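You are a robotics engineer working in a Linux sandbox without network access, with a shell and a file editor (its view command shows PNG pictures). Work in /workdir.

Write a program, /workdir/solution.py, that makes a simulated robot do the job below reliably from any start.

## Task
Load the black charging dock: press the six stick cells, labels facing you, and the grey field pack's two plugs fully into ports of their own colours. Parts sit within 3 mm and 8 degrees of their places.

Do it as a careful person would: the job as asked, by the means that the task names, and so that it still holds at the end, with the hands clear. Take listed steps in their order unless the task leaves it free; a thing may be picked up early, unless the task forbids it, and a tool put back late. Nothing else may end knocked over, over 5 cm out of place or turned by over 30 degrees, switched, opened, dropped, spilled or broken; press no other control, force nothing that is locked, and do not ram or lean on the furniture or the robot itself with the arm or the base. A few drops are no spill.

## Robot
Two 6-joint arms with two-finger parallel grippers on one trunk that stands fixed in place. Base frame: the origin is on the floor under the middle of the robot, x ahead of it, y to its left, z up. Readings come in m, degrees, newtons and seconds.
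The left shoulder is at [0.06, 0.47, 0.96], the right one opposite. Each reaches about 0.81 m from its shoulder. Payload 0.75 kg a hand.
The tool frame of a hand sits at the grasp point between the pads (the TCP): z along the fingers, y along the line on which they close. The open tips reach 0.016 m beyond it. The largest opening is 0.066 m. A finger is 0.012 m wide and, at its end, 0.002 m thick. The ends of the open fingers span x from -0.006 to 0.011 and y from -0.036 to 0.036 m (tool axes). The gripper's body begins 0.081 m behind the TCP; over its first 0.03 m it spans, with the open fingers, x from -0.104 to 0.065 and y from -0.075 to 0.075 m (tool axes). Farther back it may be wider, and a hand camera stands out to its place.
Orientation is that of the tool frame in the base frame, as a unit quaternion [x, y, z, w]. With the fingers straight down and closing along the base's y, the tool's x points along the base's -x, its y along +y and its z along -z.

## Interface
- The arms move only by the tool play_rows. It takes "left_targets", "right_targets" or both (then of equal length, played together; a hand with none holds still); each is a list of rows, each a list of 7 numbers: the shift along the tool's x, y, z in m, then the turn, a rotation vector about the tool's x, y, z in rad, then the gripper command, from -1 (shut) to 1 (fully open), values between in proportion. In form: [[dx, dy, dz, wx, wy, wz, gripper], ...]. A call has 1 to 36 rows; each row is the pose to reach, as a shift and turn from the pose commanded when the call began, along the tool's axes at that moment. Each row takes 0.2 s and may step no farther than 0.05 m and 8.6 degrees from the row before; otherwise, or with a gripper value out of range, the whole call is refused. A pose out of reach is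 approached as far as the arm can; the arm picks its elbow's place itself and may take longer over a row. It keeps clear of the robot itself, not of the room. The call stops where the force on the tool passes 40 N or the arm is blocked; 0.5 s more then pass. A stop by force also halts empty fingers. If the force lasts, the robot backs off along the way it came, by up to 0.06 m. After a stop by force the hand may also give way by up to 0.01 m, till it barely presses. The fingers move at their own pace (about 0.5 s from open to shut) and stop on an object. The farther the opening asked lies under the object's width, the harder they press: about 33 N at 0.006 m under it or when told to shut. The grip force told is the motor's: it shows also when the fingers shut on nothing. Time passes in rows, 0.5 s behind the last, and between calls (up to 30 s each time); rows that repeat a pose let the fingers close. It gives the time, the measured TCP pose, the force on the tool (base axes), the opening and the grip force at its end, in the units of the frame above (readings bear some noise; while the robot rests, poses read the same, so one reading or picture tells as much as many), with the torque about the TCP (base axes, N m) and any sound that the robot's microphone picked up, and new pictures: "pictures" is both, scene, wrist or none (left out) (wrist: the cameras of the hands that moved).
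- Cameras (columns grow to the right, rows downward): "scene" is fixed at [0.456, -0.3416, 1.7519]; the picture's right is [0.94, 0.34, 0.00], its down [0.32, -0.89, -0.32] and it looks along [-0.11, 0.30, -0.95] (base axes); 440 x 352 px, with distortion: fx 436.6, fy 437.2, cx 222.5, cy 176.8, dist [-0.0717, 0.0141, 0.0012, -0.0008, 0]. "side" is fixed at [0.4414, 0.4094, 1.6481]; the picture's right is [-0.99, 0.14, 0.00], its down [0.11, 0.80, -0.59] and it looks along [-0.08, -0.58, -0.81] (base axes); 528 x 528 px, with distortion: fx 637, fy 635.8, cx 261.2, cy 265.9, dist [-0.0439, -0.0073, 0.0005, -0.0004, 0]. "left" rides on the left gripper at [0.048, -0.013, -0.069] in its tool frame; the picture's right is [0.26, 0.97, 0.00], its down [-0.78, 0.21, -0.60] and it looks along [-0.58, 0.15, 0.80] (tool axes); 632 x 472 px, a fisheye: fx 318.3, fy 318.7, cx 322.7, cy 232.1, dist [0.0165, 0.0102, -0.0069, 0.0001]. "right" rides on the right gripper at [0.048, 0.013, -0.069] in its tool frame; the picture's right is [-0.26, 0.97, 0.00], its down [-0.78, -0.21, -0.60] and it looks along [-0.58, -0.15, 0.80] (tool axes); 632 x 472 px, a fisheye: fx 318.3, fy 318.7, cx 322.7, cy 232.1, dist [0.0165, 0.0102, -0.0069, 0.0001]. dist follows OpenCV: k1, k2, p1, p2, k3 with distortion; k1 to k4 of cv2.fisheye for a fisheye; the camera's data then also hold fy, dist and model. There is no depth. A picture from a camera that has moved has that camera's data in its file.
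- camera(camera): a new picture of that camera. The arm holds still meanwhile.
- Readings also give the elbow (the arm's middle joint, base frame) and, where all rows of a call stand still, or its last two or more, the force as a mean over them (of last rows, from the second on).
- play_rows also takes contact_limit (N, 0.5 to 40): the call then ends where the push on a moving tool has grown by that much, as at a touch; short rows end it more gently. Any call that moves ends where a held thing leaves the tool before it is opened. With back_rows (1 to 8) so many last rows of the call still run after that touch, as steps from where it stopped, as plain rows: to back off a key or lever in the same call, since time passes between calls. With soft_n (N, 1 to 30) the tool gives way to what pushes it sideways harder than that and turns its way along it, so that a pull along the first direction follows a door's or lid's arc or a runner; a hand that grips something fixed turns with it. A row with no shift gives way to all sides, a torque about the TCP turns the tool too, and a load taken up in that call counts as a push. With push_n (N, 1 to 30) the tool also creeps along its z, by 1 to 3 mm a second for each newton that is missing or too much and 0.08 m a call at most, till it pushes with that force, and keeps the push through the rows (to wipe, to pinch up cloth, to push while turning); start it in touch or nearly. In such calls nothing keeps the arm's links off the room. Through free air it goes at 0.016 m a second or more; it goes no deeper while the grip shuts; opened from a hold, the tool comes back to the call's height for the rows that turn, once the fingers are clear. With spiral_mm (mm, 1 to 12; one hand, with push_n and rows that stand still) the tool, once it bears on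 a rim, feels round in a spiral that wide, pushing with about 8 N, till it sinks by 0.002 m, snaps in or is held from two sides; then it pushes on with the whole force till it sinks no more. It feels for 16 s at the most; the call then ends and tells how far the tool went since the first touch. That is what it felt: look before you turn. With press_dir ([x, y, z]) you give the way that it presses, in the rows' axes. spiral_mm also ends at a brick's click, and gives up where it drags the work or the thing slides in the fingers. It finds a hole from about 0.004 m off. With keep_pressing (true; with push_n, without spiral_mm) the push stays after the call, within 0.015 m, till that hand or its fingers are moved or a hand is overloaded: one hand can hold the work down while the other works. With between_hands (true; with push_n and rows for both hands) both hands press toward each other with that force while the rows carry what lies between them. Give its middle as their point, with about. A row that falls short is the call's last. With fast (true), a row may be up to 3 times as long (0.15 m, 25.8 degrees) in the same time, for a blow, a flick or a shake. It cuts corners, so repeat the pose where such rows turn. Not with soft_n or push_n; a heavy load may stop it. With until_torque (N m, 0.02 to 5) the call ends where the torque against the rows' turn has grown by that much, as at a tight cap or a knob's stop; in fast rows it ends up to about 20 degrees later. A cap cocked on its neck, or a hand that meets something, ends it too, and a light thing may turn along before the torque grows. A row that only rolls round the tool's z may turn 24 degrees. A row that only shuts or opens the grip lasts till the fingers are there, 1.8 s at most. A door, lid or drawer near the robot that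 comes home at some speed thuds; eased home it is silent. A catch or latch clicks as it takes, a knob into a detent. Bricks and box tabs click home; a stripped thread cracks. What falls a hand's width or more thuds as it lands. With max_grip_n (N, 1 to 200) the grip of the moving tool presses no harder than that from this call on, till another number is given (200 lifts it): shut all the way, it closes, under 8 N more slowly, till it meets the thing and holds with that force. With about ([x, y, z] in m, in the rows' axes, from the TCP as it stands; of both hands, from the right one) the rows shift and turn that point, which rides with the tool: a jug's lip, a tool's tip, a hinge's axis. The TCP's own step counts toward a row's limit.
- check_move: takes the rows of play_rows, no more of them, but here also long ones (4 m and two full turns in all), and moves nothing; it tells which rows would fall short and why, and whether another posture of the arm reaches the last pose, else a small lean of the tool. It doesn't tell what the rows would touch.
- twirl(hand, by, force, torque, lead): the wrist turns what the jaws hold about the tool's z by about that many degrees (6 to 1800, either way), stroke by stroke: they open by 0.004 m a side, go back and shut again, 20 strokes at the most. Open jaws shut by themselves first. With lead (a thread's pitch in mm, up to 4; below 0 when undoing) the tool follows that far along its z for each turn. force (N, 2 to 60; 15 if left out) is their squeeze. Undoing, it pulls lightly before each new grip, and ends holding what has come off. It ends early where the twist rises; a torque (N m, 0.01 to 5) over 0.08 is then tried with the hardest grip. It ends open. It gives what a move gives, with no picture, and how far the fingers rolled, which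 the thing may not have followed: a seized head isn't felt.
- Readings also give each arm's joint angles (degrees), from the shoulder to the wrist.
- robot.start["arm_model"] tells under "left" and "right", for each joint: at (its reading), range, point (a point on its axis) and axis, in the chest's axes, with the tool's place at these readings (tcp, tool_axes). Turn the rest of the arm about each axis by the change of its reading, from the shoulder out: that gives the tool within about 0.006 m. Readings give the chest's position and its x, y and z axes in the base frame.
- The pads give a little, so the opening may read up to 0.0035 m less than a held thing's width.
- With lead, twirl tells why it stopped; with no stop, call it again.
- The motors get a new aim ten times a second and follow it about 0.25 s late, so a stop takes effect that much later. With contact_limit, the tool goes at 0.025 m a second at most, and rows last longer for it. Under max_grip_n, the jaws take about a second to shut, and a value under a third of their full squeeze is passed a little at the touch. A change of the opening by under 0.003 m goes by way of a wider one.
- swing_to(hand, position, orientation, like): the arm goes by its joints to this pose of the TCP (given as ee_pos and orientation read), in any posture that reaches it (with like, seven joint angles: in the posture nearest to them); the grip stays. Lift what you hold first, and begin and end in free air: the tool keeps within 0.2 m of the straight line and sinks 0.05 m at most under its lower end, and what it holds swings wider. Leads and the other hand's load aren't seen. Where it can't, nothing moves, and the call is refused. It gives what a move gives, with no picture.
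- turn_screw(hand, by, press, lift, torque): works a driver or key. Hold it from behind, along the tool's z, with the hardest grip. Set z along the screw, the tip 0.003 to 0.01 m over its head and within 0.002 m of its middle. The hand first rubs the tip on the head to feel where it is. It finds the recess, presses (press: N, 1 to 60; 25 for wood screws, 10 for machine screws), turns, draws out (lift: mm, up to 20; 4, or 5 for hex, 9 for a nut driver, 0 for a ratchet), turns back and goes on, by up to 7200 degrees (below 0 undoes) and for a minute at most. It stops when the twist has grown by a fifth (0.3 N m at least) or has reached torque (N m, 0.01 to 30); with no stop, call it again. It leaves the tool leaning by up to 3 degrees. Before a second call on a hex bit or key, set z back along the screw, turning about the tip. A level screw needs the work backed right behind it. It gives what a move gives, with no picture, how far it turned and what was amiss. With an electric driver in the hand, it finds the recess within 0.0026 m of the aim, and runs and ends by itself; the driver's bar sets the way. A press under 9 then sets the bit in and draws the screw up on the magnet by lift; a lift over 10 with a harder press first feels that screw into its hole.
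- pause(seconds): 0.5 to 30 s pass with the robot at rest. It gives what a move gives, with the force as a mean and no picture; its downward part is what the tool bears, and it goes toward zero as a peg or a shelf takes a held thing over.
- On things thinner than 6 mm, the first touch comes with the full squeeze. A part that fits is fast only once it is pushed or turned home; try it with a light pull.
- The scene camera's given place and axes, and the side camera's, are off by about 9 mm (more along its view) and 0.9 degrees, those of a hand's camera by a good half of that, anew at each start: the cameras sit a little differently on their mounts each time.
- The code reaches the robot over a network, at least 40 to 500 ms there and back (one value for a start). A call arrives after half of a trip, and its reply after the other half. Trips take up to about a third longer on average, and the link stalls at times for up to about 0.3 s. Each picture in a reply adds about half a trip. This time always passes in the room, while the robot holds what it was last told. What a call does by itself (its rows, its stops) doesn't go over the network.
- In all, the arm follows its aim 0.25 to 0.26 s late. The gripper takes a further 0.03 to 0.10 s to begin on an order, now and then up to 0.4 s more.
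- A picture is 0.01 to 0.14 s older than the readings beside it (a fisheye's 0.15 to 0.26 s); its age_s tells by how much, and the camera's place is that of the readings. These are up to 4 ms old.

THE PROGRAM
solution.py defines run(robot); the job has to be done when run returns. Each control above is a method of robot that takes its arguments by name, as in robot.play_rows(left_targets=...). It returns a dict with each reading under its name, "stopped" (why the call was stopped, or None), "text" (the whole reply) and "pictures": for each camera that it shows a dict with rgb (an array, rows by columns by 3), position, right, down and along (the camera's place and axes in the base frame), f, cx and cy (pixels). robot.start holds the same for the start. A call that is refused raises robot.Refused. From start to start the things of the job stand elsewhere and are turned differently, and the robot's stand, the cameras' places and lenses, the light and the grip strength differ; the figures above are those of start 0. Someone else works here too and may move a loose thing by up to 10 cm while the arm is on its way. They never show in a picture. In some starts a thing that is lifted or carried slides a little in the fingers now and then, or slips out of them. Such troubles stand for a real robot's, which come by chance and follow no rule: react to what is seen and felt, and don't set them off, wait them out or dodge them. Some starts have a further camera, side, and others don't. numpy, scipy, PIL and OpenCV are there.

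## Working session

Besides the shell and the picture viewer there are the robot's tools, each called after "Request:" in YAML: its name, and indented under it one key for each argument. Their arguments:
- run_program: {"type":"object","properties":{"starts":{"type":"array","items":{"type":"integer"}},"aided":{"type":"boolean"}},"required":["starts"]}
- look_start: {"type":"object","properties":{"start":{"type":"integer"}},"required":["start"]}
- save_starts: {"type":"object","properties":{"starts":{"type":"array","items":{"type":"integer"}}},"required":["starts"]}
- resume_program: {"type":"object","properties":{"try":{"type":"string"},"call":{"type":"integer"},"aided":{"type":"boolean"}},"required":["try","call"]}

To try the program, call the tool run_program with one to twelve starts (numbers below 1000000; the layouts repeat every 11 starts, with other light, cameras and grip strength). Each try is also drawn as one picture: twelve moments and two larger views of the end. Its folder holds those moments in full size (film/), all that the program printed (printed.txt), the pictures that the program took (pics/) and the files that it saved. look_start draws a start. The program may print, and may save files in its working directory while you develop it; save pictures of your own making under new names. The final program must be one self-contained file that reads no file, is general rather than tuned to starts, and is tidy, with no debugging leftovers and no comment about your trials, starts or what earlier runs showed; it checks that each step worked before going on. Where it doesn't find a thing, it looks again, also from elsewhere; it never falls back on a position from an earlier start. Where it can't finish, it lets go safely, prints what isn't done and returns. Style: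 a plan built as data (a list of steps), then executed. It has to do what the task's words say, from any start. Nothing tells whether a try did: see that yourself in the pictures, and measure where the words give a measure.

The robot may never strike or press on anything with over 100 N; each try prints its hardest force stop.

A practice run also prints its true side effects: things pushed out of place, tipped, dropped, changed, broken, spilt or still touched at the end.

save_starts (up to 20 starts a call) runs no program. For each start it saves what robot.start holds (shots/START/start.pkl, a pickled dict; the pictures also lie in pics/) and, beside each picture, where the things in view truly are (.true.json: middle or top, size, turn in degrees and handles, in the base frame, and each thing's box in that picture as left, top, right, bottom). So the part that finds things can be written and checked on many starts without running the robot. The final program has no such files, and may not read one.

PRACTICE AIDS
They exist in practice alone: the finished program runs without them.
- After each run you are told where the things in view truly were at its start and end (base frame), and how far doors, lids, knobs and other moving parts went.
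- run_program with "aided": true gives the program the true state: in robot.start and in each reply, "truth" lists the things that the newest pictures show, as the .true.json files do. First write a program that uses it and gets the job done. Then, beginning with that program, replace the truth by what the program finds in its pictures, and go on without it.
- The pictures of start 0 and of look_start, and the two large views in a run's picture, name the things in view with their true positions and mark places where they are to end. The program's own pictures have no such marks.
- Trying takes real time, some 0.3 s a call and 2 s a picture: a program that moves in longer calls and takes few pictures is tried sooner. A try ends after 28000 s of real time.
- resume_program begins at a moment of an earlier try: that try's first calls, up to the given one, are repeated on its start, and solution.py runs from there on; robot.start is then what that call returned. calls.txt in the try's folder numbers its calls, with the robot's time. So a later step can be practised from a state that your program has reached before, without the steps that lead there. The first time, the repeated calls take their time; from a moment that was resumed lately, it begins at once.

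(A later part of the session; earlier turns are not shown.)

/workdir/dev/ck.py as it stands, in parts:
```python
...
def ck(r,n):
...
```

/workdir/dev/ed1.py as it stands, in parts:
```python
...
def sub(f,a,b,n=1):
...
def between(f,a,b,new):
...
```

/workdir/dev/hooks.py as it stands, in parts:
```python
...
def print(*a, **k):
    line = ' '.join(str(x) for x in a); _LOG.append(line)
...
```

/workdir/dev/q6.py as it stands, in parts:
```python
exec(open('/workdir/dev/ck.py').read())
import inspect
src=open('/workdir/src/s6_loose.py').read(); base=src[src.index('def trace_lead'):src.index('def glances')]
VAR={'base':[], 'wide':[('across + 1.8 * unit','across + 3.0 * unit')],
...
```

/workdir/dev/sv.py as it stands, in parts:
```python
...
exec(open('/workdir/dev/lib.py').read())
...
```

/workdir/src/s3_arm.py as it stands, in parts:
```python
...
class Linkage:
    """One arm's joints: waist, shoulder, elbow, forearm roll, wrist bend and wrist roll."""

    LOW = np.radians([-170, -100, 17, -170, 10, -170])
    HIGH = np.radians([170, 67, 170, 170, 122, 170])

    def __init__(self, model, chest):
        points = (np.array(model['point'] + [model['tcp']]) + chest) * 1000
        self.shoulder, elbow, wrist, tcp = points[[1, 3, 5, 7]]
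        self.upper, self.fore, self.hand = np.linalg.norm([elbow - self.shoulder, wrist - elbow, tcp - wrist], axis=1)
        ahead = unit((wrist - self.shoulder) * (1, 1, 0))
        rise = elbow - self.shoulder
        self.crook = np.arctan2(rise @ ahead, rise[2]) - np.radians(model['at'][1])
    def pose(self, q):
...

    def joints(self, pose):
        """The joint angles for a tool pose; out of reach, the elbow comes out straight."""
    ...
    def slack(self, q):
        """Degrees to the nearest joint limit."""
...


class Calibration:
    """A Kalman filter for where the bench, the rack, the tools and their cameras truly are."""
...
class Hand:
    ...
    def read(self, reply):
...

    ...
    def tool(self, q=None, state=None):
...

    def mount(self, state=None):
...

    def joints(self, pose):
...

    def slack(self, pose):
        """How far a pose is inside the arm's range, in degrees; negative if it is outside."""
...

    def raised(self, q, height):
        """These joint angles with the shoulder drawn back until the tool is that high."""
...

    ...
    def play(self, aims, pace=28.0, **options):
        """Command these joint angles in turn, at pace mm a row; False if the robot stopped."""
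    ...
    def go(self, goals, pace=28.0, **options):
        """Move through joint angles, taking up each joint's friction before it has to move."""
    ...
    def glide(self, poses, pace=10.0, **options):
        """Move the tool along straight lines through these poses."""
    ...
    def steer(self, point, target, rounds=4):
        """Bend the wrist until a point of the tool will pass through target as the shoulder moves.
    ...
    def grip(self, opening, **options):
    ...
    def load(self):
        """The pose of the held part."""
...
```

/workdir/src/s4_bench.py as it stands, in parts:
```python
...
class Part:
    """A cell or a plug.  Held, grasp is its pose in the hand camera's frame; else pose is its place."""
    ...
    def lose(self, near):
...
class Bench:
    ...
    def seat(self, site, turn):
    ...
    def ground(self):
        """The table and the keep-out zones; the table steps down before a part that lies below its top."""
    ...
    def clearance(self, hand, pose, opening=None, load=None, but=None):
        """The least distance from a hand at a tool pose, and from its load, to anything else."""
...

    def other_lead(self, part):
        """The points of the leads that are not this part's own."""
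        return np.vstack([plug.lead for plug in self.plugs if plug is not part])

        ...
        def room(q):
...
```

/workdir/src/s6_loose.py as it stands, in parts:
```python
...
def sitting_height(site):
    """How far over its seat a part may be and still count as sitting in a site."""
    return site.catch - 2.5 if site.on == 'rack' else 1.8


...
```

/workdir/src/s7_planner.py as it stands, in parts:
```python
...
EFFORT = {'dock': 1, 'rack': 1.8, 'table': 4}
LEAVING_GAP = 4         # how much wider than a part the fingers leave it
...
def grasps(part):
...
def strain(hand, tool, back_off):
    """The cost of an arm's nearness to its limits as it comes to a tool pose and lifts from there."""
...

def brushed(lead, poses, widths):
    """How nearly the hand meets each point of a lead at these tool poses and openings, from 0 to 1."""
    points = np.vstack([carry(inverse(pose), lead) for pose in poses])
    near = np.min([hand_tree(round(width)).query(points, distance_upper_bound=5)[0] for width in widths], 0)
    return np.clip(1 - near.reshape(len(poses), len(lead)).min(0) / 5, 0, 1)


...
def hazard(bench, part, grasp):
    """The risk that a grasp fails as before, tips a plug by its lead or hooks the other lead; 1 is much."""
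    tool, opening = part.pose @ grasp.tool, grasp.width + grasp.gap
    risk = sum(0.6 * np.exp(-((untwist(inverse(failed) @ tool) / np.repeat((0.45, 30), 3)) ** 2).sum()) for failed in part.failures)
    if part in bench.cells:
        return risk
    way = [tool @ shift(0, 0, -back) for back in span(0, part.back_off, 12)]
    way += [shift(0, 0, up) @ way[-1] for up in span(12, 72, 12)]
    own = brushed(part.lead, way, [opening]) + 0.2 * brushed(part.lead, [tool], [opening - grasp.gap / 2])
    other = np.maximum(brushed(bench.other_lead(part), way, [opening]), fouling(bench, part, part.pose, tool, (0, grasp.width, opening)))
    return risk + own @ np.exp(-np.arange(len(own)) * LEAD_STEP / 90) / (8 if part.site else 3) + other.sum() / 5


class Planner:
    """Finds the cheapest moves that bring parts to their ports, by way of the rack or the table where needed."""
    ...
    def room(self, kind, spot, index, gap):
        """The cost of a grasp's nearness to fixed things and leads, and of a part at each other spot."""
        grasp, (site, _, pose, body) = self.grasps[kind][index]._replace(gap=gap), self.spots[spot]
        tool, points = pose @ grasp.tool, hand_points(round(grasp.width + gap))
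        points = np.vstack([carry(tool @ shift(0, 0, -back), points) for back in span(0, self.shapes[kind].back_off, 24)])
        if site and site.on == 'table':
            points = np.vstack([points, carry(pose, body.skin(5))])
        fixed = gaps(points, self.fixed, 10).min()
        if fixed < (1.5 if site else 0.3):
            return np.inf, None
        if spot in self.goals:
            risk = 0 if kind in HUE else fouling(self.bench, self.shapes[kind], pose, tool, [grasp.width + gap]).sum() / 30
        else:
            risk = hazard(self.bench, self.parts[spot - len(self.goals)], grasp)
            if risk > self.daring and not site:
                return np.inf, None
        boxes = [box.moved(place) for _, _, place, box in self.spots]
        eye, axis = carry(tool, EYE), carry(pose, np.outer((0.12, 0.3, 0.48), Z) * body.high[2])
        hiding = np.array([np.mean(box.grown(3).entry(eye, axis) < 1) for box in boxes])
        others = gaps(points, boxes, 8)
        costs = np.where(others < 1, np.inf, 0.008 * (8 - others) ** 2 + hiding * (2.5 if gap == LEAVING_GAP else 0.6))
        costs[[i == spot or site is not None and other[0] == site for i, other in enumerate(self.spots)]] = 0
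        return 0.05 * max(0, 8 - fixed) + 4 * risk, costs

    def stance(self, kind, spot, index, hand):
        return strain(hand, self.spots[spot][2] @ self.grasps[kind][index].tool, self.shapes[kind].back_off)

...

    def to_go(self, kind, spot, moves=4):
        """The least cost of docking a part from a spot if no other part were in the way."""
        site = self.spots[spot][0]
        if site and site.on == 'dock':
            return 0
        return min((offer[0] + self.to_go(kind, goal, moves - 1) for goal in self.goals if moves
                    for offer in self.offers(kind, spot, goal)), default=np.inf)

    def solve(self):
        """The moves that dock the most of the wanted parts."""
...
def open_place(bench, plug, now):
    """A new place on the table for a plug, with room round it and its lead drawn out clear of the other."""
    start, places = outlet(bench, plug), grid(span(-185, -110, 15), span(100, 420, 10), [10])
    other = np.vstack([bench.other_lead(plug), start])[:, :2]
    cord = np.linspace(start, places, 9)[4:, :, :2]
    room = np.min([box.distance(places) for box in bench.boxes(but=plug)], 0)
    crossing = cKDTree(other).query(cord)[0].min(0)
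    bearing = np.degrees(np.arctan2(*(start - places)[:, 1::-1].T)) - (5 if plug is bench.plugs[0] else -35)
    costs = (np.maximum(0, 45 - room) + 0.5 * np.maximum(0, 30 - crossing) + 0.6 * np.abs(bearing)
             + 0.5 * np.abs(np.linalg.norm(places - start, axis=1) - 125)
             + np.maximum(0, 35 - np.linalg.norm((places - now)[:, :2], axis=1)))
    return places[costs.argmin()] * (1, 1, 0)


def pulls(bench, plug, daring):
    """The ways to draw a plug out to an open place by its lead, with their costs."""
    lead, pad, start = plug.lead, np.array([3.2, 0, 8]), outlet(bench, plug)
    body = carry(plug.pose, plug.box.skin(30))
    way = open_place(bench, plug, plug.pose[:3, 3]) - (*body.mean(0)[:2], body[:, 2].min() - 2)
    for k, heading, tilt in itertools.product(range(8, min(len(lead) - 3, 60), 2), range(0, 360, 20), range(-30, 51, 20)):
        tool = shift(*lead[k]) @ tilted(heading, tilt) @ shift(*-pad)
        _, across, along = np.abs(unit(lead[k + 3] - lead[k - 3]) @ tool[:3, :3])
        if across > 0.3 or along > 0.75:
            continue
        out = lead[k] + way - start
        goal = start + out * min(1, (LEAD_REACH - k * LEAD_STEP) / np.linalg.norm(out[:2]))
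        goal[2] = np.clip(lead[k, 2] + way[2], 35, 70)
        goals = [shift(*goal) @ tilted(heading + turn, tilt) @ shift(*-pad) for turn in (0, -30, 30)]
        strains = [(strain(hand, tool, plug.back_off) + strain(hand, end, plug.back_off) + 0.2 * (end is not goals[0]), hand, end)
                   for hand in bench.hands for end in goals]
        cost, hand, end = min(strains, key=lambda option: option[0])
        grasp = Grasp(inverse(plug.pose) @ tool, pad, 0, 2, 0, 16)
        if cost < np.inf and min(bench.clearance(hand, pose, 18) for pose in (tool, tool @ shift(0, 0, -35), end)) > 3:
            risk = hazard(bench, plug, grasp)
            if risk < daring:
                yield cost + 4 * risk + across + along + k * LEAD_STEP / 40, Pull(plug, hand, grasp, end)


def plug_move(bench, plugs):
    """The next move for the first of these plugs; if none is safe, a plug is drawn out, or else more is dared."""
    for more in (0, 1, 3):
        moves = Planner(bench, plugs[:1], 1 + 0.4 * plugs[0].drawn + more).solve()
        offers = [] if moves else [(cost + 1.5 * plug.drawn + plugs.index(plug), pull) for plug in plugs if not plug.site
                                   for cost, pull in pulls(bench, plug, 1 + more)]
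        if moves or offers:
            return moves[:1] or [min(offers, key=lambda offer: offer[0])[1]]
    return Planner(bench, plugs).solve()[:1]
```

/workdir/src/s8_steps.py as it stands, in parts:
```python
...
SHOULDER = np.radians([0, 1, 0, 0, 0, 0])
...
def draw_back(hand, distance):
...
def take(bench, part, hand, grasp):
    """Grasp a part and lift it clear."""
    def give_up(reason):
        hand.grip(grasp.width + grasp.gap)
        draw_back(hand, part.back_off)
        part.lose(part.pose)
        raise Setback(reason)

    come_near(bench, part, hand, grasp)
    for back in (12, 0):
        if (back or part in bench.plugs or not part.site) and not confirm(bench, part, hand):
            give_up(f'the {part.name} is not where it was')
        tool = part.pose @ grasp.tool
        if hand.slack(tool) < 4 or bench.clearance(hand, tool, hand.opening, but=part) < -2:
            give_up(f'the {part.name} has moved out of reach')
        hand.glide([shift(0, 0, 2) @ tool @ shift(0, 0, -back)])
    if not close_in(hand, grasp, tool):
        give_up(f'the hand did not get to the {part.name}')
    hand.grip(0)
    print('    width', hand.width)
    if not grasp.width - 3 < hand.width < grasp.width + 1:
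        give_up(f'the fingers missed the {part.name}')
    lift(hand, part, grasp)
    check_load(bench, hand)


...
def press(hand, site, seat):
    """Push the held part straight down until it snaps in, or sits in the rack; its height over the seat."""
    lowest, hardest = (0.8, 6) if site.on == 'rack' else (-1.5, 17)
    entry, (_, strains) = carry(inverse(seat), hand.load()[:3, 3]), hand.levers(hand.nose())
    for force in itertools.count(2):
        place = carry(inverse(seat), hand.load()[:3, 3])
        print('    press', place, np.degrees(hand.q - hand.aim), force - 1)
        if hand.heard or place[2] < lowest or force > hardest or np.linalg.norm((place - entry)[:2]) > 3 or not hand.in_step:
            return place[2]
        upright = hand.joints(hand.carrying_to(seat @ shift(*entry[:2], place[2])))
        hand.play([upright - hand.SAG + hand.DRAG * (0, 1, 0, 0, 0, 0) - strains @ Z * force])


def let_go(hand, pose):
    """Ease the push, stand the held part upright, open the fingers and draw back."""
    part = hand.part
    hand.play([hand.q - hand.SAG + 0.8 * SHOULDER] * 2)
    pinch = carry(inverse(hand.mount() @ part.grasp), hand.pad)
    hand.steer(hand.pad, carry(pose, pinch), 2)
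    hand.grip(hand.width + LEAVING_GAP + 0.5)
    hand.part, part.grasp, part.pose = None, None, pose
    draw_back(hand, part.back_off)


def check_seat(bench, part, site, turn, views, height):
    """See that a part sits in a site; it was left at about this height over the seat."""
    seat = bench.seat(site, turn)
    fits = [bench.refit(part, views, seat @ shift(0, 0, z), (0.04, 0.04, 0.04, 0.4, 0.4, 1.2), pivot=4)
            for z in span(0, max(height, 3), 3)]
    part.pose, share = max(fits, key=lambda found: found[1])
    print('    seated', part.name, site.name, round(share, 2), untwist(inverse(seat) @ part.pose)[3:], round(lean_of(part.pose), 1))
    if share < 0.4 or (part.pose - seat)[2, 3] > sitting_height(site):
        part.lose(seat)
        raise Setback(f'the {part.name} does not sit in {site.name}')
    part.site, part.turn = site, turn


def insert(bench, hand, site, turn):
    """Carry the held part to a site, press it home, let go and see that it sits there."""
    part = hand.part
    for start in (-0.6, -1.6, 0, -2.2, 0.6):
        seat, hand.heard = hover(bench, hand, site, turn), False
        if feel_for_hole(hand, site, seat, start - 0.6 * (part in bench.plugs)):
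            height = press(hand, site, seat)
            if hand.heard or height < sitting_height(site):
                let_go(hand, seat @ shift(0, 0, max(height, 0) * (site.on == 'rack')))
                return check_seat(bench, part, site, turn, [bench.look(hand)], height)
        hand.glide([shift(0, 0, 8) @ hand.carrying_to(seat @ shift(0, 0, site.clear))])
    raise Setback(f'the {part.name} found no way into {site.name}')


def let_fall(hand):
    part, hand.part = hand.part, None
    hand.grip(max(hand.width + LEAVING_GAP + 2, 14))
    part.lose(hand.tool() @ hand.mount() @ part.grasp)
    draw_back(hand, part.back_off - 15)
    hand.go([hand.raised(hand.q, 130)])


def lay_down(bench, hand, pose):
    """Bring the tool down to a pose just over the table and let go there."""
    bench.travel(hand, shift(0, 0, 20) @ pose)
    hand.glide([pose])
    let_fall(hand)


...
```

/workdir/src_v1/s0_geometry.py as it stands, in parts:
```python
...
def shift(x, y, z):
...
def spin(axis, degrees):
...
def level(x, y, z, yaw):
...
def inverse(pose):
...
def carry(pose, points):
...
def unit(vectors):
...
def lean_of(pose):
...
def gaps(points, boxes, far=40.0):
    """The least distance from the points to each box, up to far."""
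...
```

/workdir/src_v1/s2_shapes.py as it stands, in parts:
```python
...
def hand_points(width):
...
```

View /workdir/v/a.png

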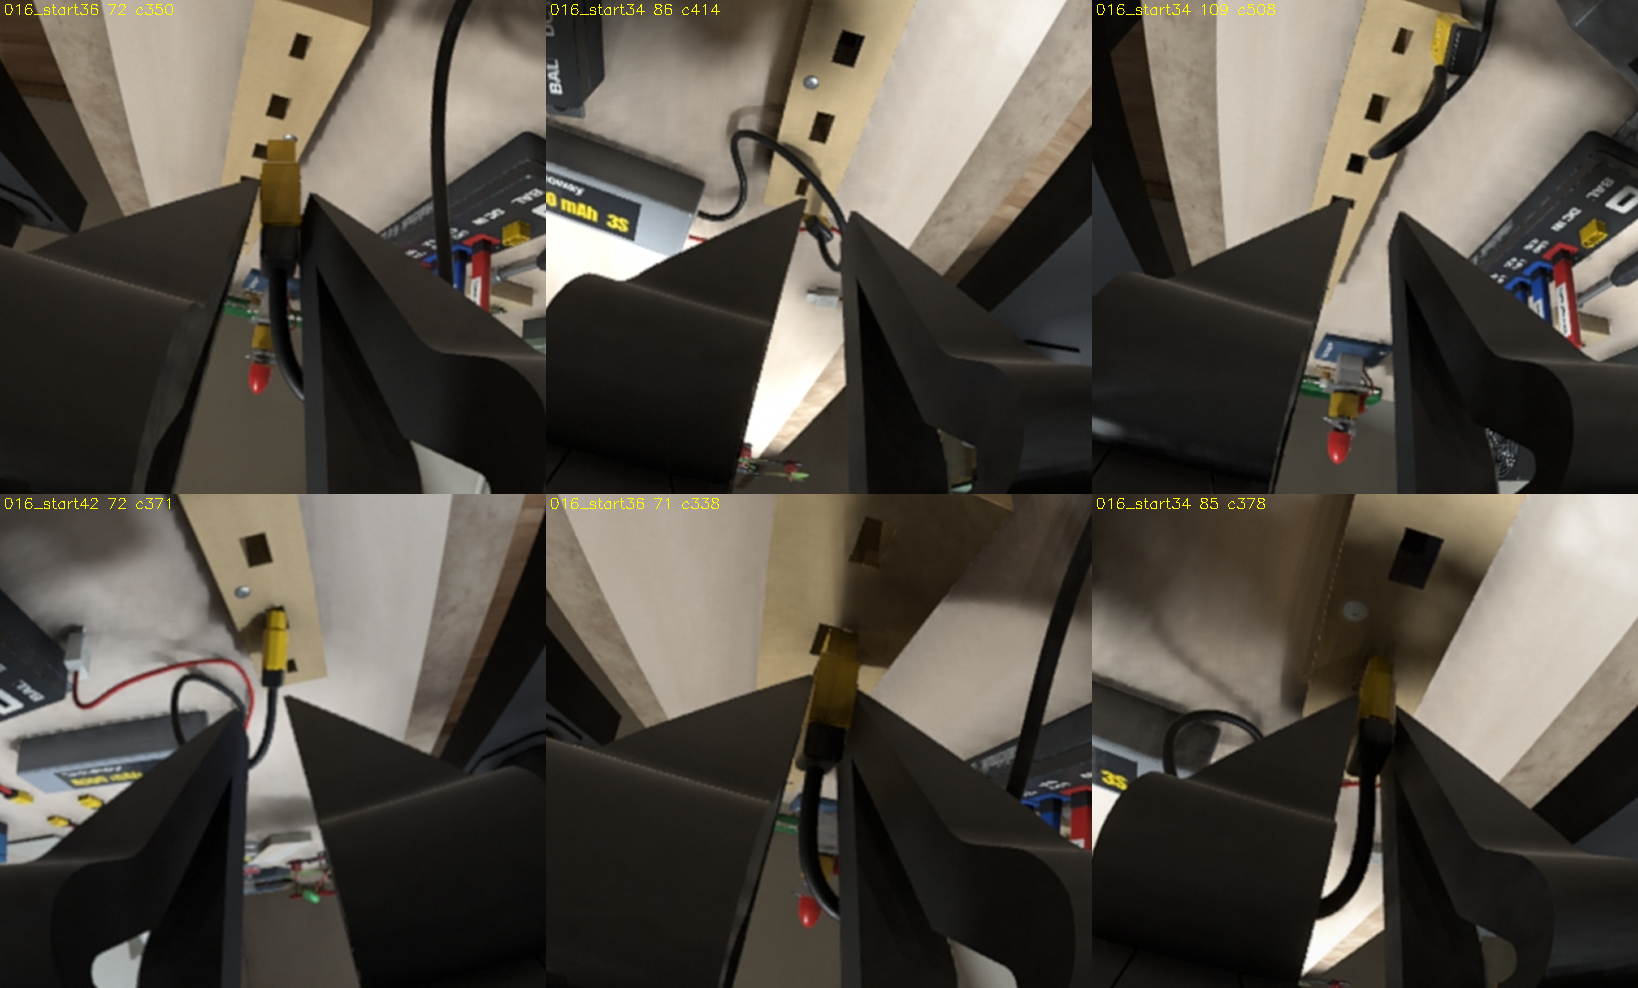

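```bash
cd /workdir && cat > dev/why.py <<'EOF'
"""why.py RUN:call:plug ... : why grasps fail at the source"""
exec(open('/workdir/dev/ck.py').read())
for a in sys.argv[1:]:
    r,c,k=a.split(':'); b,m=ck(r,int(c)); p=b.plugs[int(k)]
    print(a,p.kind,'nose',p.pose[:3,3].round(),'x',p.pose[:3,0].round(2),'y',p.pose[:3,1].round(2),'z',p.pose[:3,2].round(2),'bench',b.calibration.state[:2].round())
    P=Planner(b,[p]); src=P.start[P.parts.index(p)]
    for i,g in enumerate(P.grasps[p.kind]):
        tilt=round(180-lean_of(g.tool)); tool=p.pose@g.tool
        sl=[round(min(h.slack(t) for t in (tool,tool@shift(0,0,-70),shift(0,0,30)@tool))) for h in b.hands]
        cl=b.clearance(b.hands[0],tool,g.width+10,but=p)
        goals=[ (P.spots[j][0].name[4:9]+str(P.spots[j][1]),''.join(h.name[0] for h in b.hands if P.stance(p.kind,j,i,h)<np.inf)) for j in P.goals if P.spots[j][0].on!='table' and P.room(p.kind,j,i,4)[0]<np.inf]
        if cl>-3 and tilt%10==0 or cl>-3 and tilt>45: print('  s',g.side,'t',tilt,'d',g.pad[2],'slack',sl,'clear',round(cl,1),'hz',round(hazard(b,p,g),2),[x for x in goals if x[1]])
EOF
python dev/why.py 016_start36:476:0 016_start36:557:0 016_start42:510:1 016_start42:603:1 016_start42:662:1 2>&1 | cut -c1-170; python - <<'EOF'
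import pickle,numpy as np
for s in (33,34,39,40):
    D=pickle.load(open(f'/workdir/runs/016_start{s}/log.pkl','rb'))
    for nm in ('balance plug','field pack plug'):
        print(s,nm,[ (n,o['centre'][2]) for n,t in D['truths'] for o in t if o['name']==nm][-3:])
EOF
```

```text
016_start36:476:0 yellow nose [-133.  241.    4.] x [0.5  0.12 0.86] y [ 0.57  0.7  -0.43] z [-0.65  0.7   0.29] bench [ 582. -213.]
  s 180 t 55 d 15.0 slack [-10, -3] clear 0.8 hz 0.93 [('wide 180', 'rl')]
  s 180 t 62 d 15.0 slack [-10, -5] clear 1.3 hz 1.37 [('wide 180', 'rl')]
  s 180 t 70 d 15.0 slack [-10, -8] clear 1.8 hz 1.77 []
  s 180 t 90 d 15.0 slack [-9, -6] clear 0.5 hz 2.23 []
016_start36:557:0 yellow nose [-139.  273.    1.] x [ 0.46 -0.42  0.78] y [0.67 0.74 0.  ] z [-0.58  0.52  0.62] bench [ 581. -213.]
  s 0 t 0 d 10.0 slack [-7, -4] clear 2.7 hz 0.0 []
  s 90 t 0 d 10.0 slack [-7, -6] clear -0.5 hz 3.42 []
  s 90 t 10 d 10.0 slack [-7, -7] clear -1.0 hz 3.46 [('wide 0', 'r')]
  s 180 t 10 d 10.0 slack [-5, 2] clear 5.2 hz 0.0 [('wide 180', 'r')]
  s 180 t 20 d 10.0 slack [-5, 2] clear 5.2 hz 0.0 [('wide 180', 'r')]
  s 180 t 30 d 10.0 slack [-5, -2] clear 5.4 hz 0.0 [('wide 180', 'rl')]
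  s 180 t 40 d 10.0 slack [-5, -4] clear 5.8 hz 0.0 [('wide 180', 'rl')]
  s 180 t 50 d 10.0 slack [-5, -5] clear 6.5 hz 0.3 [('wide 180', 'rl')]
  s 180 t 55 d 10.0 slack [-5, -5] clear 6.3 hz 0.83 [('wide 180', 'rl')]
  s 270 t 0 d 10.0 slack [-7, -4] clear -0.5 hz 3.44 []
  s 270 t 10 d 10.0 slack [-7, -11] clear -1.0 hz 3.67 [('wide 180', 'r')]
  s 180 t 55 d 15.0 slack [-5, -5] clear 11.3 hz 0.74 [('wide 180', 'rl')]
  s 180 t 62 d 15.0 slack [-5, -6] clear 10.7 hz 1.33 [('wide 180', 'rl')]
  s 180 t 70 d 15.0 slack [-5, -6] clear 10.0 hz 1.72 []
  s 180 t 90 d 15.0 slack [-5, -16] clear 8.6 hz 2.23 []
016_start42:510:1 white nose [-46. 170.   4.] x [-0.89 -0.39  0.25] y [ 0.03 -0.59 -0.81] z [ 0.46 -0.71  0.54] bench [ 520. -177.]
016_start42:603:1 white nose [-136.  304.    5.] x [ 0.07  0.05 -1.  ] y [ 0.74 -0.67  0.02] z [-0.66 -0.74 -0.08] bench [ 520. -177.]
  s 0 t 55 d 15.0 slack [20, 26] clear -0.5 hz 3.72 [('white0', 'rl'), ('narro0', 'rl')]
  s 0 t 62 d 15.0 slack [13, 30] clear -0.1 hz 4.45 [('white0', 'rl'), ('narro0', 'rl')]
  s 0 t 70 d 15.0 slack [8, 34] clear 0.4 hz 4.44 []
  s 0 t 90 d 15.0 slack [-5, 39] clear 1.8 hz 3.56 []
  s 0 t 110 d 15.0 slack [-5, 40] clear 0.8 hz 2.55 []
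016_start42:662:1 white nose [-147.  304.    3.] x [ 0.03 -0.01 -1.  ] y [ 0.57 -0.82  0.03] z [-0.82 -0.57 -0.02] bench [ 520. -177.]
  s 0 t 55 d 15.0 slack [20, 37] clear -1.1 hz 0.94 [('white0', 'rl'), ('narro0', 'rl')]
  s 0 t 62 d 15.0 slack [16, 39] clear -0.7 hz 1.2 [('white0', 'rl'), ('narro0', 'rl')]
  s 0 t 70 d 15.0 slack [-5, 41] clear -0.2 hz 1.38 []
  s 0 t 90 d 15.0 slack [-5, 42] clear 1.2 hz 1.71 []
  s 0 t 110 d 15.0 slack [-5, 39] clear -0.3 hz 1.52 []
33 balance plug [(629, 0.897), (630, 0.897), (631, 0.897)]
33 field pack plug [(629, 0.908), (630, 0.908), (631, 0.908)]
34 balance plug [(708, 0.897), (709, 0.897), (710, 0.897)]
34 field pack plug [(708, 0.908), (709, 0.908), (710, 0.908)]
39 balance plug [(509, 0.898), (510, 0.898), (511, 0.898)]
39 field pack plug [(509, 0.908), (510, 0.908), (511, 0.908)]
40 balance plug [(515, 0.898), (516, 0.898), (517, 0.898)]
40 field pack plug [(515, 0.908), (516, 0.908), (517, 0.908)]
```

```bash
cd /workdir && python dev/why.py 016_start34:594:1 016_start34:631:1 016_start33:514:1 016_start42:568:1 016_start36:375:0 016_start36:557:1 016_start36:476:1 2>&1 | cut -c1-170; python - <<'EOF'
exec(open('/workdir/dev/ck.py').read())
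b,m=ck('016_start34',594); print(m.site,m.turn, b.seat(m.site,m.turn).round(2))
import pickle
s=pickle.load(open('/workdir/shots/0/start.pkl','rb')); print(s['arm_model']['left']['range'])
for r,c in (('016_start33',334),('016_start34',360),('016_start36',321),('016_start42',324)):
    print(r); 
EOF
```

```text
016_start34:594:1 white nose [-163.  334.    4.] x [ 0.01 -0.01 -1.  ] y [ 0.25 -0.97  0.02] z [-0.97 -0.25 -0.01] bench [530. -35.]
  s 0 t 55 d 15.0 slack [-6, 33] clear -0.3 hz 0.0 [('white0', 'l'), ('narro0', 'l')]
  s 0 t 62 d 15.0 slack [-6, 33] clear 0.1 hz 0.0 [('white0', 'l'), ('narro0', 'l')]
  s 0 t 70 d 15.0 slack [-6, 35] clear 0.6 hz 0.0 []
  s 0 t 90 d 15.0 slack [-6, 31] clear 2.0 hz 0.0 []
  s 0 t 110 d 15.0 slack [-6, 19] clear 0.4 hz 0.0 []
016_start34:631:1 white nose [-190.  320.    5.] x [-0.48  0.43  0.77] y [ 0.19 -0.8   0.57] z [0.86 0.42 0.3 ] bench [530. -35.]
  s 180 t 55 d 15.0 slack [-13, 46] clear -0.6 hz 0.23 [('white180', 'l'), ('narro180', 'l')]
  s 180 t 62 d 15.0 slack [-10, 42] clear -0.2 hz 0.0 [('white180', 'l'), ('narro180', 'l')]
  s 180 t 70 d 15.0 slack [-6, 36] clear 0.1 hz 0.0 []
  s 180 t 90 d 15.0 slack [-6, 9] clear -1.2 hz 0.0 []
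016_start33:514:1 white nose [-48. 235.   1.] x [-0.35 -0.47 -0.81] y [ 0.81 -0.59 -0.01] z [-0.48 -0.66  0.58] bench [ 571. -173.]
  s 0 t 20 d 10.0 slack [-1, -5] clear 2.5 hz 7.53 [('narro0', 'l')]
  s 0 t 30 d 10.0 slack [-5, -5] clear 3.6 hz 5.21 [('narro0', 'rl')]
  s 0 t 40 d 10.0 slack [-5, -5] clear 4.0 hz 2.52 [('narro0', 'rl')]
  s 0 t 50 d 10.0 slack [-5, -5] clear 4.6 hz 1.8 [('white0', 'l'), ('narro0', 'rl')]
  s 0 t 55 d 10.0 slack [-5, -5] clear 4.8 hz 1.78 [('white0', 'l'), ('narro0', 'rl')]
  s 0 t 55 d 15.0 slack [-5, -5] clear 9.3 hz 1.55 [('white0', 'rl'), ('narro0', 'rl')]
  s 0 t 62 d 15.0 slack [-5, -5] clear 7.8 hz 1.58 [('white0', 'rl'), ('narro0', 'rl')]
  s 0 t 70 d 15.0 slack [-5, -5] clear 6.6 hz 1.59 []
  s 0 t 90 d 15.0 slack [-14, -5] clear 0.2 hz 1.47 []
016_start42:568:1 white nose [-157.  258.   10.] x [ 0.04  0.3  -0.95] y [ 0.97 -0.24 -0.04] z [-0.24 -0.92 -0.3 ] bench [ 520. -177.]
016_start36:375:0 yellow nose [-108.  214.    4.] x [0.77 0.36 0.53] y [-0.62  0.61  0.49] z [-0.15 -0.7   0.69] bench [ 582. -213.]
  s 180 t 55 d 15.0 slack [-13, -6] clear -0.1 hz 0.96 [('wide 180', 'rl')]
  s 180 t 62 d 15.0 slack [-13, -6] clear 0.0 hz 1.44 [('wide 180', 'rl')]
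  s 180 t 70 d 15.0 slack [-16, -6] clear -0.0 hz 1.77 []
016_start36:557:1 white nose [-171.  349.    9.] x [-0.64 -0.47  0.6 ] y [0.45 0.4  0.8 ] z [-0.62  0.78 -0.05] bench [ 581. -213.]
  s 270 t 70 d 15.0 slack [-21, 37] clear -1.6 hz 0.95 []
  s 270 t 90 d 15.0 slack [-16, 23] clear -0.5 hz 0.33 []
  s 270 t 110 d 15.0 slack [-8, 0] clear -1.4 hz 0.11 []
016_start36:476:1 white nose [-132.  371.   -1.] x [-0.33  0.38 -0.86] y [-0.73 -0.68 -0.02] z [-0.6   0.63  0.5 ] bench [ 582. -213.]
  s 0 t 20 d 10.0 slack [-6, -3] clear 0.2 hz 0.74 [('narro0', 'rl')]
  s 0 t 30 d 10.0 slack [-5, 5] clear 0.3 hz 0.69 [('narro0', 'rl')]
  s 0 t 40 d 10.0 slack [-5, 1] clear 0.5 hz 0.7 [('white0', 'r'), ('narro0', 'rl')]
  s 0 t 50 d 10.0 slack [-5, -1] clear 1.0 hz 0.71 [('white0', 'r'), ('narro0', 'rl')]
  s 0 t 55 d 10.0 slack [-5, -2] clear 1.3 hz 0.7 [('white0', 'r'), ('narro0', 'rl')]
  s 0 t 55 d 15.0 slack [-5, -2] clear 6.3 hz 0.14 [('white0', 'r'), ('narro0', 'rl')]
  s 0 t 62 d 15.0 slack [-5, -2] clear 6.5 hz 0.09 [('white0', 'r'), ('narro0', 'rl')]
  s 0 t 70 d 15.0 slack [-5, -3] clear 5.8 hz 0.05 []
  s 0 t 90 d 15.0 slack [-5, -11] clear 4.2 hz 0.02 []
Site(name='the table', on='table', place=(-175, 320, 6.5), takes=('white',), turns=(0, 180), clear=0, catch=0, heading=-90) 180 [[   0.    -1.    -0.  -175. ]
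 [   0.    -0.     1.   320. ]
 [  -1.    -0.     0.     6.5]
 [   0.     0.     0.     1. ]]
[[-175.0, 175.0], [-104.0, 70.0], [0.0, 0.0], [2.0, 178.0], [-175.0, 175.0], [-105.0, 126.0], [-175.0, 175.0]]
016_start33
016_start34
016_start36
016_start42
```

```bash
cd /workdir && cat dev/q5.py | head -30; python dev/q5.py log 016_start36 016_start42 2>&1 | tail -3
```

```text
"""q5.py mode RUN:call ... : lead traces over three views"""
exec(open('/workdir/dev/ck.py').read())
ims=[];lab=[]
for a in sys.argv[2:]:
    r,*n=a.split(':'); n=int(n[0]) if n else plug_cks(r)[0]; b,m=ck(r,n); D=loadrun(r)
    if sys.argv[1]=='log':
        calls,poses,leads=[l for l in D['leads'] if max(l[0])<=n][-1]; V=[unpack(e) for e in D['views'] if e['call'] in calls]
    else: V=retrace(b,r,n,D)
    for v in (V[0],V[2],V[-2]):
        c=v.project(np.array([[-110,240,20.]]))[0]; R=150; S=2.0
        M=np.array([[S,0,-S*(c[0]-R)],[0,S,-S*(c[1]-R*.7)]]); im=cv2.warpAffine(v.image[...,2::-1].copy(),M,(int(2*R*S),int(1.4*R*S)),flags=cv2.INTER_CUBIC).clip(0,255).astype(np.uint8).copy()
        for p,col in zip(b.plugs,((0,255,0),(255,255,0))):
            for q in v.project(p.lead[::2])@M[:,:2].T+M[:,2]: cv2.circle(im,(int(q[0]),int(q[1])),1,col,-1)
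        ims.append(cv2.rotate(im,cv2.ROTATE_180)); lab.append(f'{r} {n}')
mont(ims,3,'/workdir/v/a.png',lab)
```

```bash
cd /workdir && python dev/q5.py log 016_start42:603 016_start42:662 016_start36:557 2>&1 | tail -3
```

```text
(no output)
```

View /workdir/v/a.png

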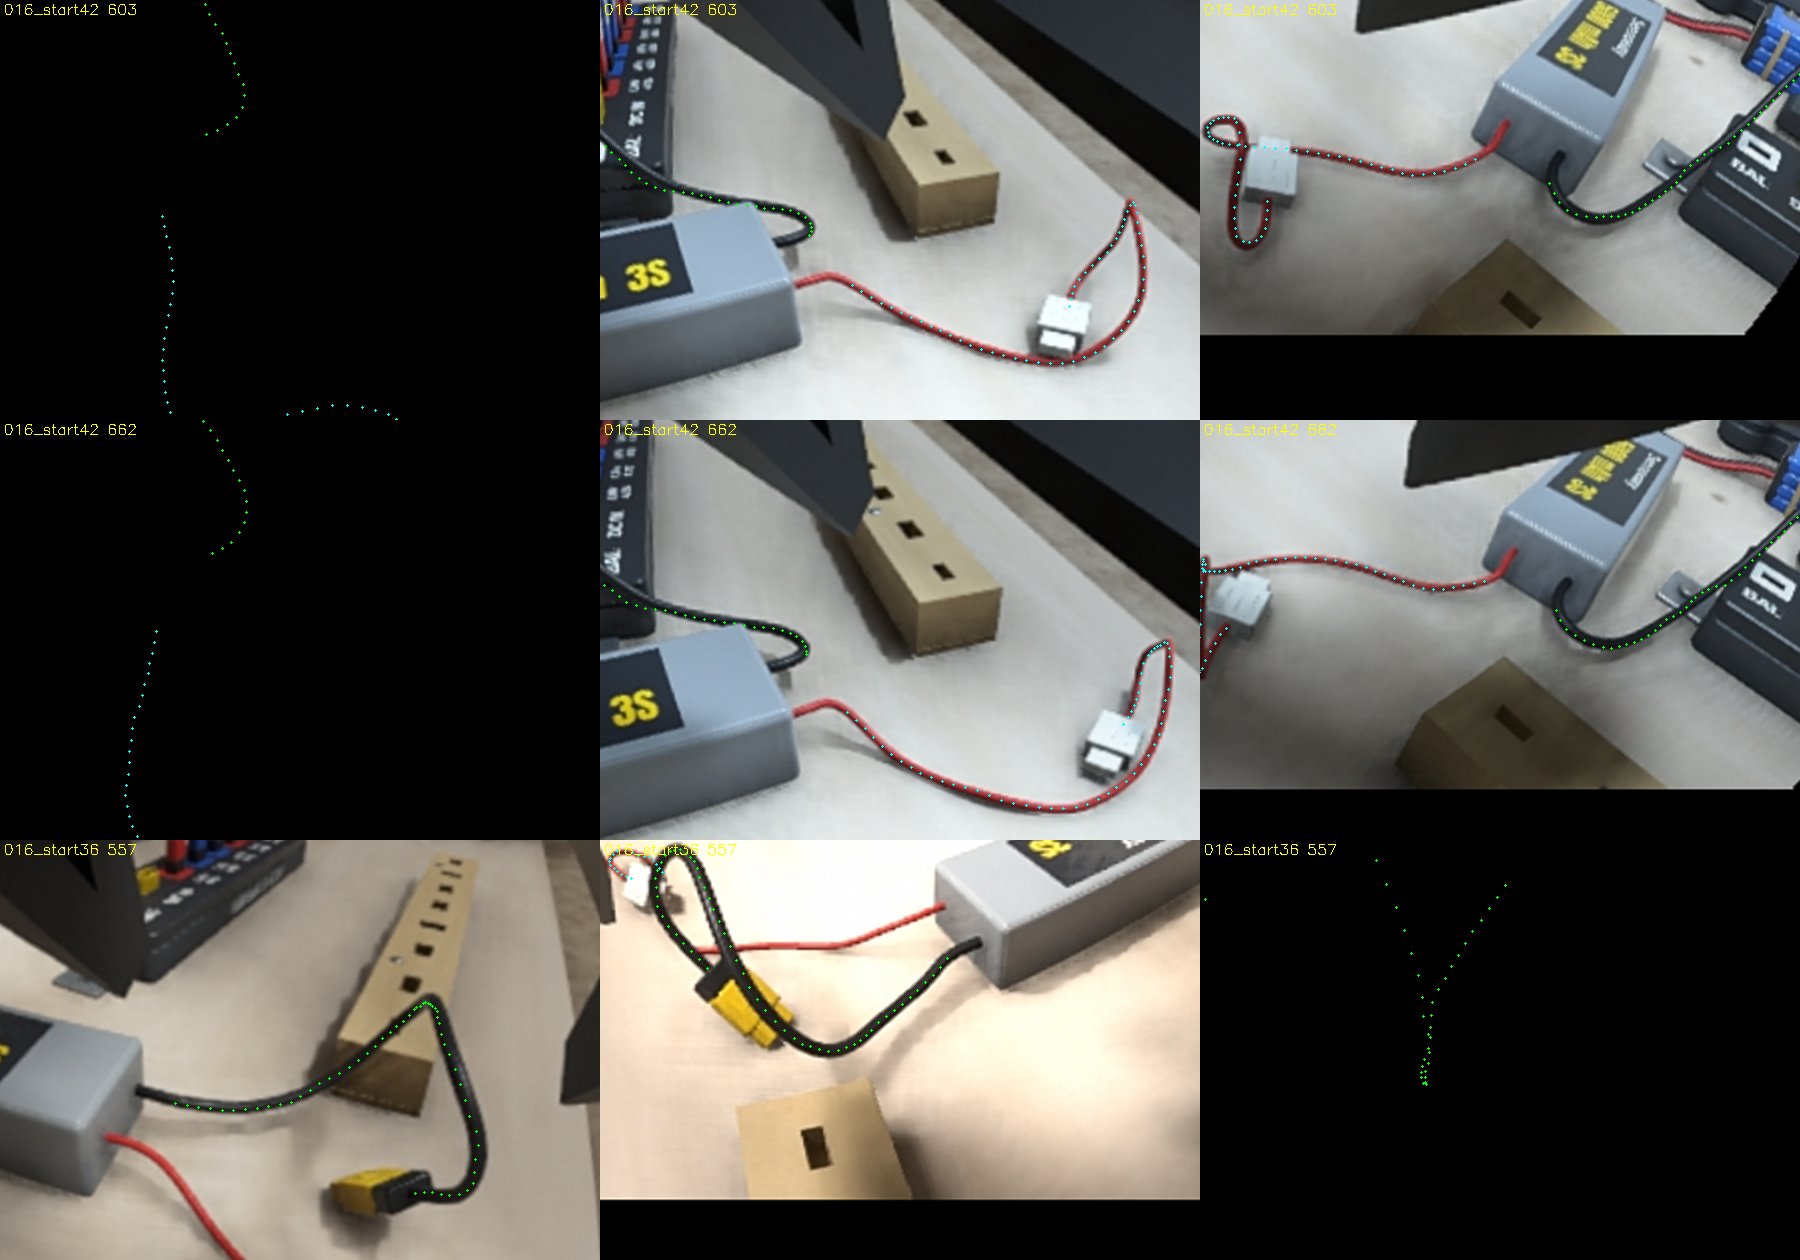

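```bash
cd /workdir && cp -r src old/src_016
cat > dev/e17.py <<'EOF'
exec(open('/workdir/dev/ed1.py').read())
sub('s3_arm.py','-170, 10, -170])','-170, 10, -178])',1)
sub('s3_arm.py','170, 122, 170])','170, 122, 178])',1)
sub('s4_bench.py','''    def other_lead(self, part):''','''    def dip(self, pose, opening):
        """How far the fingertips would reach into the table at a tool pose."""
        return max(0, -gaps(carry(pose, hand_points(round(opening))), self.ground()[-2:]).min())

    def other_lead(self, part):''',1)
sub('s6_loose.py','else 1.8','else 2.4',1)
# planner
sub('s7_planner.py','''def brushed(''','''def eased(hand, tool):
    """A tool pose rolled out of the wrist's dead angle; a loose part turns along as the fingers shut."""
    roll = np.degrees(hand.joints(tool)[5])
    return tool @ spin(Z, np.clip(roll, -165, 165) - roll)


def brushed(''',1)
sub('s7_planner.py','(8 if part.site else 3)','(8 if part.site or lean_of(part.pose) > 40 else 3)',1)
sub('s7_planner.py','''        tool, points = pose @ grasp.tool, hand_points(round(grasp.width + gap))
''','''        dip = 0 if site else self.bench.dip(pose @ grasp.tool, grasp.width + gap)
        tool, points = shift(0, 0, dip + 0.4 * (not site)) @ pose @ grasp.tool, hand_points(round(grasp.width + gap))
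''',1)
sub('s7_planner.py','''        if fixed < (1.5 if site else 0.3):''','''        if fixed < (1.5 if site else 0.3) or dip > 4:''',1)
sub('s7_planner.py','''max(0, 8 - fixed) + 4 * risk''','''max(0, 8 - fixed) + 0.3 * dip + 4 * risk''',1)
between('s7_planner.py','''    def stance(''','''    def to_go(''','''    def tool(self, kind, spot, index, hand):
        site, _, pose, _ = self.spots[spot]
        tool = pose @ self.grasps[kind][index].tool
        return tool if site else eased(hand, tool)

    def stance(self, kind, spot, index, hand):
        return strain(hand, self.tool(kind, spot, index, hand), self.shapes[kind].back_off)

    def offers(self, kind, source, goal):
        """The ways to move a part between two spots: cost, cost per occupied spot, hand and grasp."""
        found, site, (origin, _, pose, _) = [], self.spots[goal][0], self.spots[source]
        if kind not in site.takes or site == origin or origin and site.on == 'table':
            return found
        lying = lean_of(pose) > 40
        for hand, (index, grasp) in itertools.product(self.bench.hands, enumerate(self.grasps[kind])):
            cost = EFFORT[site.on] + grasp.cost + self.stance(kind, source, index, hand) + self.stance(kind, goal, index, hand)
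            cost += 0.6 * (kind not in HUE and site.on == 'rack' and grasp.side % 180 > 0)
            for gap in (10,) if kind in HUE or source in self.goals else (10, 6 if lying else 24):
                if cost < np.inf and (lying or grasp.pad[2] < 12) and self.room(kind, source, index, gap)[0] < np.inf:
                    (take, near_source), (leave, near_goal) = self.room(kind, source, index, gap), self.room(kind, goal, index, LEAVING_GAP)
                    if leave < np.inf:
                        found.append((cost + take + leave + 0.3 * (gap != 10), near_source + near_goal, hand,
                                      grasp._replace(gap=gap, tool=inverse(pose) @ self.tool(kind, source, index, hand))))
        return found

''')
sub('s7_planner.py','''    costs = (np.maximum(0, 45 - room)''','''    shoulders = carry(inverse(level(*bench.calibration.state[Calibration.BENCH])), [hand.linkage.shoulder for hand in bench.hands])
    reach = cKDTree(shoulders[:, :2]).query(places[:, :2])[0]
    costs = (np.maximum(0, 45 - room) + 0.5 * np.maximum(0, reach - 510)''',1)
sub('s7_planner.py','''for turn in (0, -30, 30)]
        strains = [(strain(hand, tool, plug.back_off) + strain(hand, end, plug.back_off) + 0.2 * (end is not goals[0]), hand, end)''',
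'''for turn in ((0, -30, 30), (-70, -40), (70, 40))[plug.drawn % 3]]
        strains = [(strain(hand, tool, plug.back_off) + strain(hand, end, plug.back_off) + 0.2 * (end is not goals[0]), hand, end)''',1)
s=open('/workdir/src/s7_planner.py').read(); s=s[:s.index('def plug_move')]+'''def plug_move(bench, plugs):
    """The next move for the first of these plugs; if none is safe, it or the plug in its way is drawn out."""
    first, last, alone = plugs[0], plugs[-1], copy.copy(bench)
    alone.plugs = [plug if plug is first or plug.site else Part(plug.kind) for plug in bench.plugs]
    for more in (0, 1, 3):
        daring = 1 + 0.4 * first.drawn + more
        moves = Planner(bench, [first], daring).solve()
        if moves:
            return moves[:1]
        plug = last if last is not first and last.drawn < 2 and Planner(alone, [first], daring).solve() else first
        offers = [] if plug.site else list(pulls(bench, plug, 1 + more))
        if offers:
            return [min(offers, key=lambda offer: offer[0])[1]]
    return Planner(bench, plugs).solve()[:1]
'''; open('/workdir/src/s7_planner.py','w').write(s)
# steps
sub('s8_steps.py','''        tool = part.pose @ grasp.tool
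        if hand.slack(tool) < 4 or bench.clearance(hand, tool, hand.opening, but=part) < -2:''','''        dip = bench.dip(part.pose @ grasp.tool, hand.opening)
        tool = shift(0, 0, max(0, dip - 0.7)) @ part.pose @ grasp.tool
        if dip > 7 or hand.slack(tool) < 4 or bench.clearance(hand, tool, hand.opening, but=part) < -2:''',1)
between('s8_steps.py','def let_go(','def check_seat(','''def release(bench, hand):
    """Open the fingers and draw back; a plug gets all the room there is, or its lead would drag it along."""
    part, tool, gap = hand.part, hand.tool(), LEAVING_GAP + 0.5
    if part in bench.plugs:
        room = {gap: bench.clearance(hand, tool, hand.width + gap, but=part) for gap in (gap, 8, 16, 28, 40)}
        gap = max(wide for wide in room if room[wide] >= min(3, room[gap] - 0.3))
    hand.grip(max(hand.width + gap, 10))
    hand.part, part.grasp, distance = None, None, part.back_off
    aside = shift(*30 * unit(tool[:3, 0] * (1, 1, 0)) + 6 * Z) @ tool
    if gap > 20 and hand.slack(aside) > 6 and bench.clearance(hand, aside, but=part) > 4:
        hand.glide([aside])
        distance -= 25
    draw_back(hand, distance)


def let_go(bench, hand, pose):
    """Ease the push, stand the held part upright and release it."""
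    part = hand.part
    hand.play([hand.q - hand.SAG + 0.8 * SHOULDER] * 2)
    pinch = carry(inverse(hand.mount() @ part.grasp), hand.pad)
    hand.steer(hand.pad, carry(pose, pinch), 2)
    part.pose = pose
    release(bench, hand)


''')
sub('s8_steps.py','''                let_go(hand, seat @ shift(0, 0, max(height, 0) * (site.on == 'rack')))
''','''                let_go(bench, hand, seat @ shift(0, 0, max(height, 0) * (site.on == 'rack')))
                if part in bench.plugs and site.on == 'rack':
                    return part.lose(seat)          # its lead tilts it, so it is studied anew
''',1)
between('s8_steps.py','def let_fall(','def lay_down(','''def let_fall(bench, hand):
    part, pose = hand.part, hand.load()
    release(bench, hand)
    part.lose(pose)
    hand.go([hand.raised(hand.q, 130)])


''')
sub('s8_steps.py','let_fall(hand)','let_fall(bench, hand)',2)
sub('s8_steps.py',"(0.8, 6) if site.on == 'rack'","(0.8, 6 if hand.part.kind in HUE else 9) if site.on == 'rack'",1)
EOF
cat dev/ed1.py; python dev/e17.py && cat dev/q4.py
```

```text
import re
def sub(f,a,b,n=1):
    p='/workdir/src/'+f; s=open(p).read(); assert s.count(a)>=1,(f,a); assert n!=1 or s.count(a)==1,(f,a,s.count(a)); open(p,'w').write(s.replace(a,b))
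def between(f,a,b,new):
    p='/workdir/src/'+f; s=open(p).read(); i=s.index(a); j=s.index(b,i) if b else len(s); open(p,'w').write(s[:i]+new+s[j:])
exec(open('/workdir/dev/ck.py').read())
import builtins; _p=print
def print(*a,**k):
    if a and a[0]!='plan': _p(*a,**k)
cache={}
for r in ('012_start0','014_start23','014_start24','014_start25','014_start26','014_start28','014_start29','012_start8','014_start31','014_start32'):
    D=loadrun(r)
    for n in plug_cks(r)[:int(sys.argv[1])]:
        b,m=ck(r,n); t=time.time(); V=retrace(b,r,n,D); t1=time.time(); cache[r,n]=[p.lead for p in b.plugs]
        W=waiting(b.plugs); ms=plug_move(b,W)
        print(r,n,len(V),[(p.pose[:3,3].round().tolist(),round(lean_of(p.pose)),len(p.lead)) for p in b.plugs if p.pose is not None],round(t1-t,1),round(time.time()-t1,1),'\n     ',[desc(b,m) for m in ms],flush=True)
pickle.dump(cache,open('/workdir/dev/leads.pkl','wb'))
```

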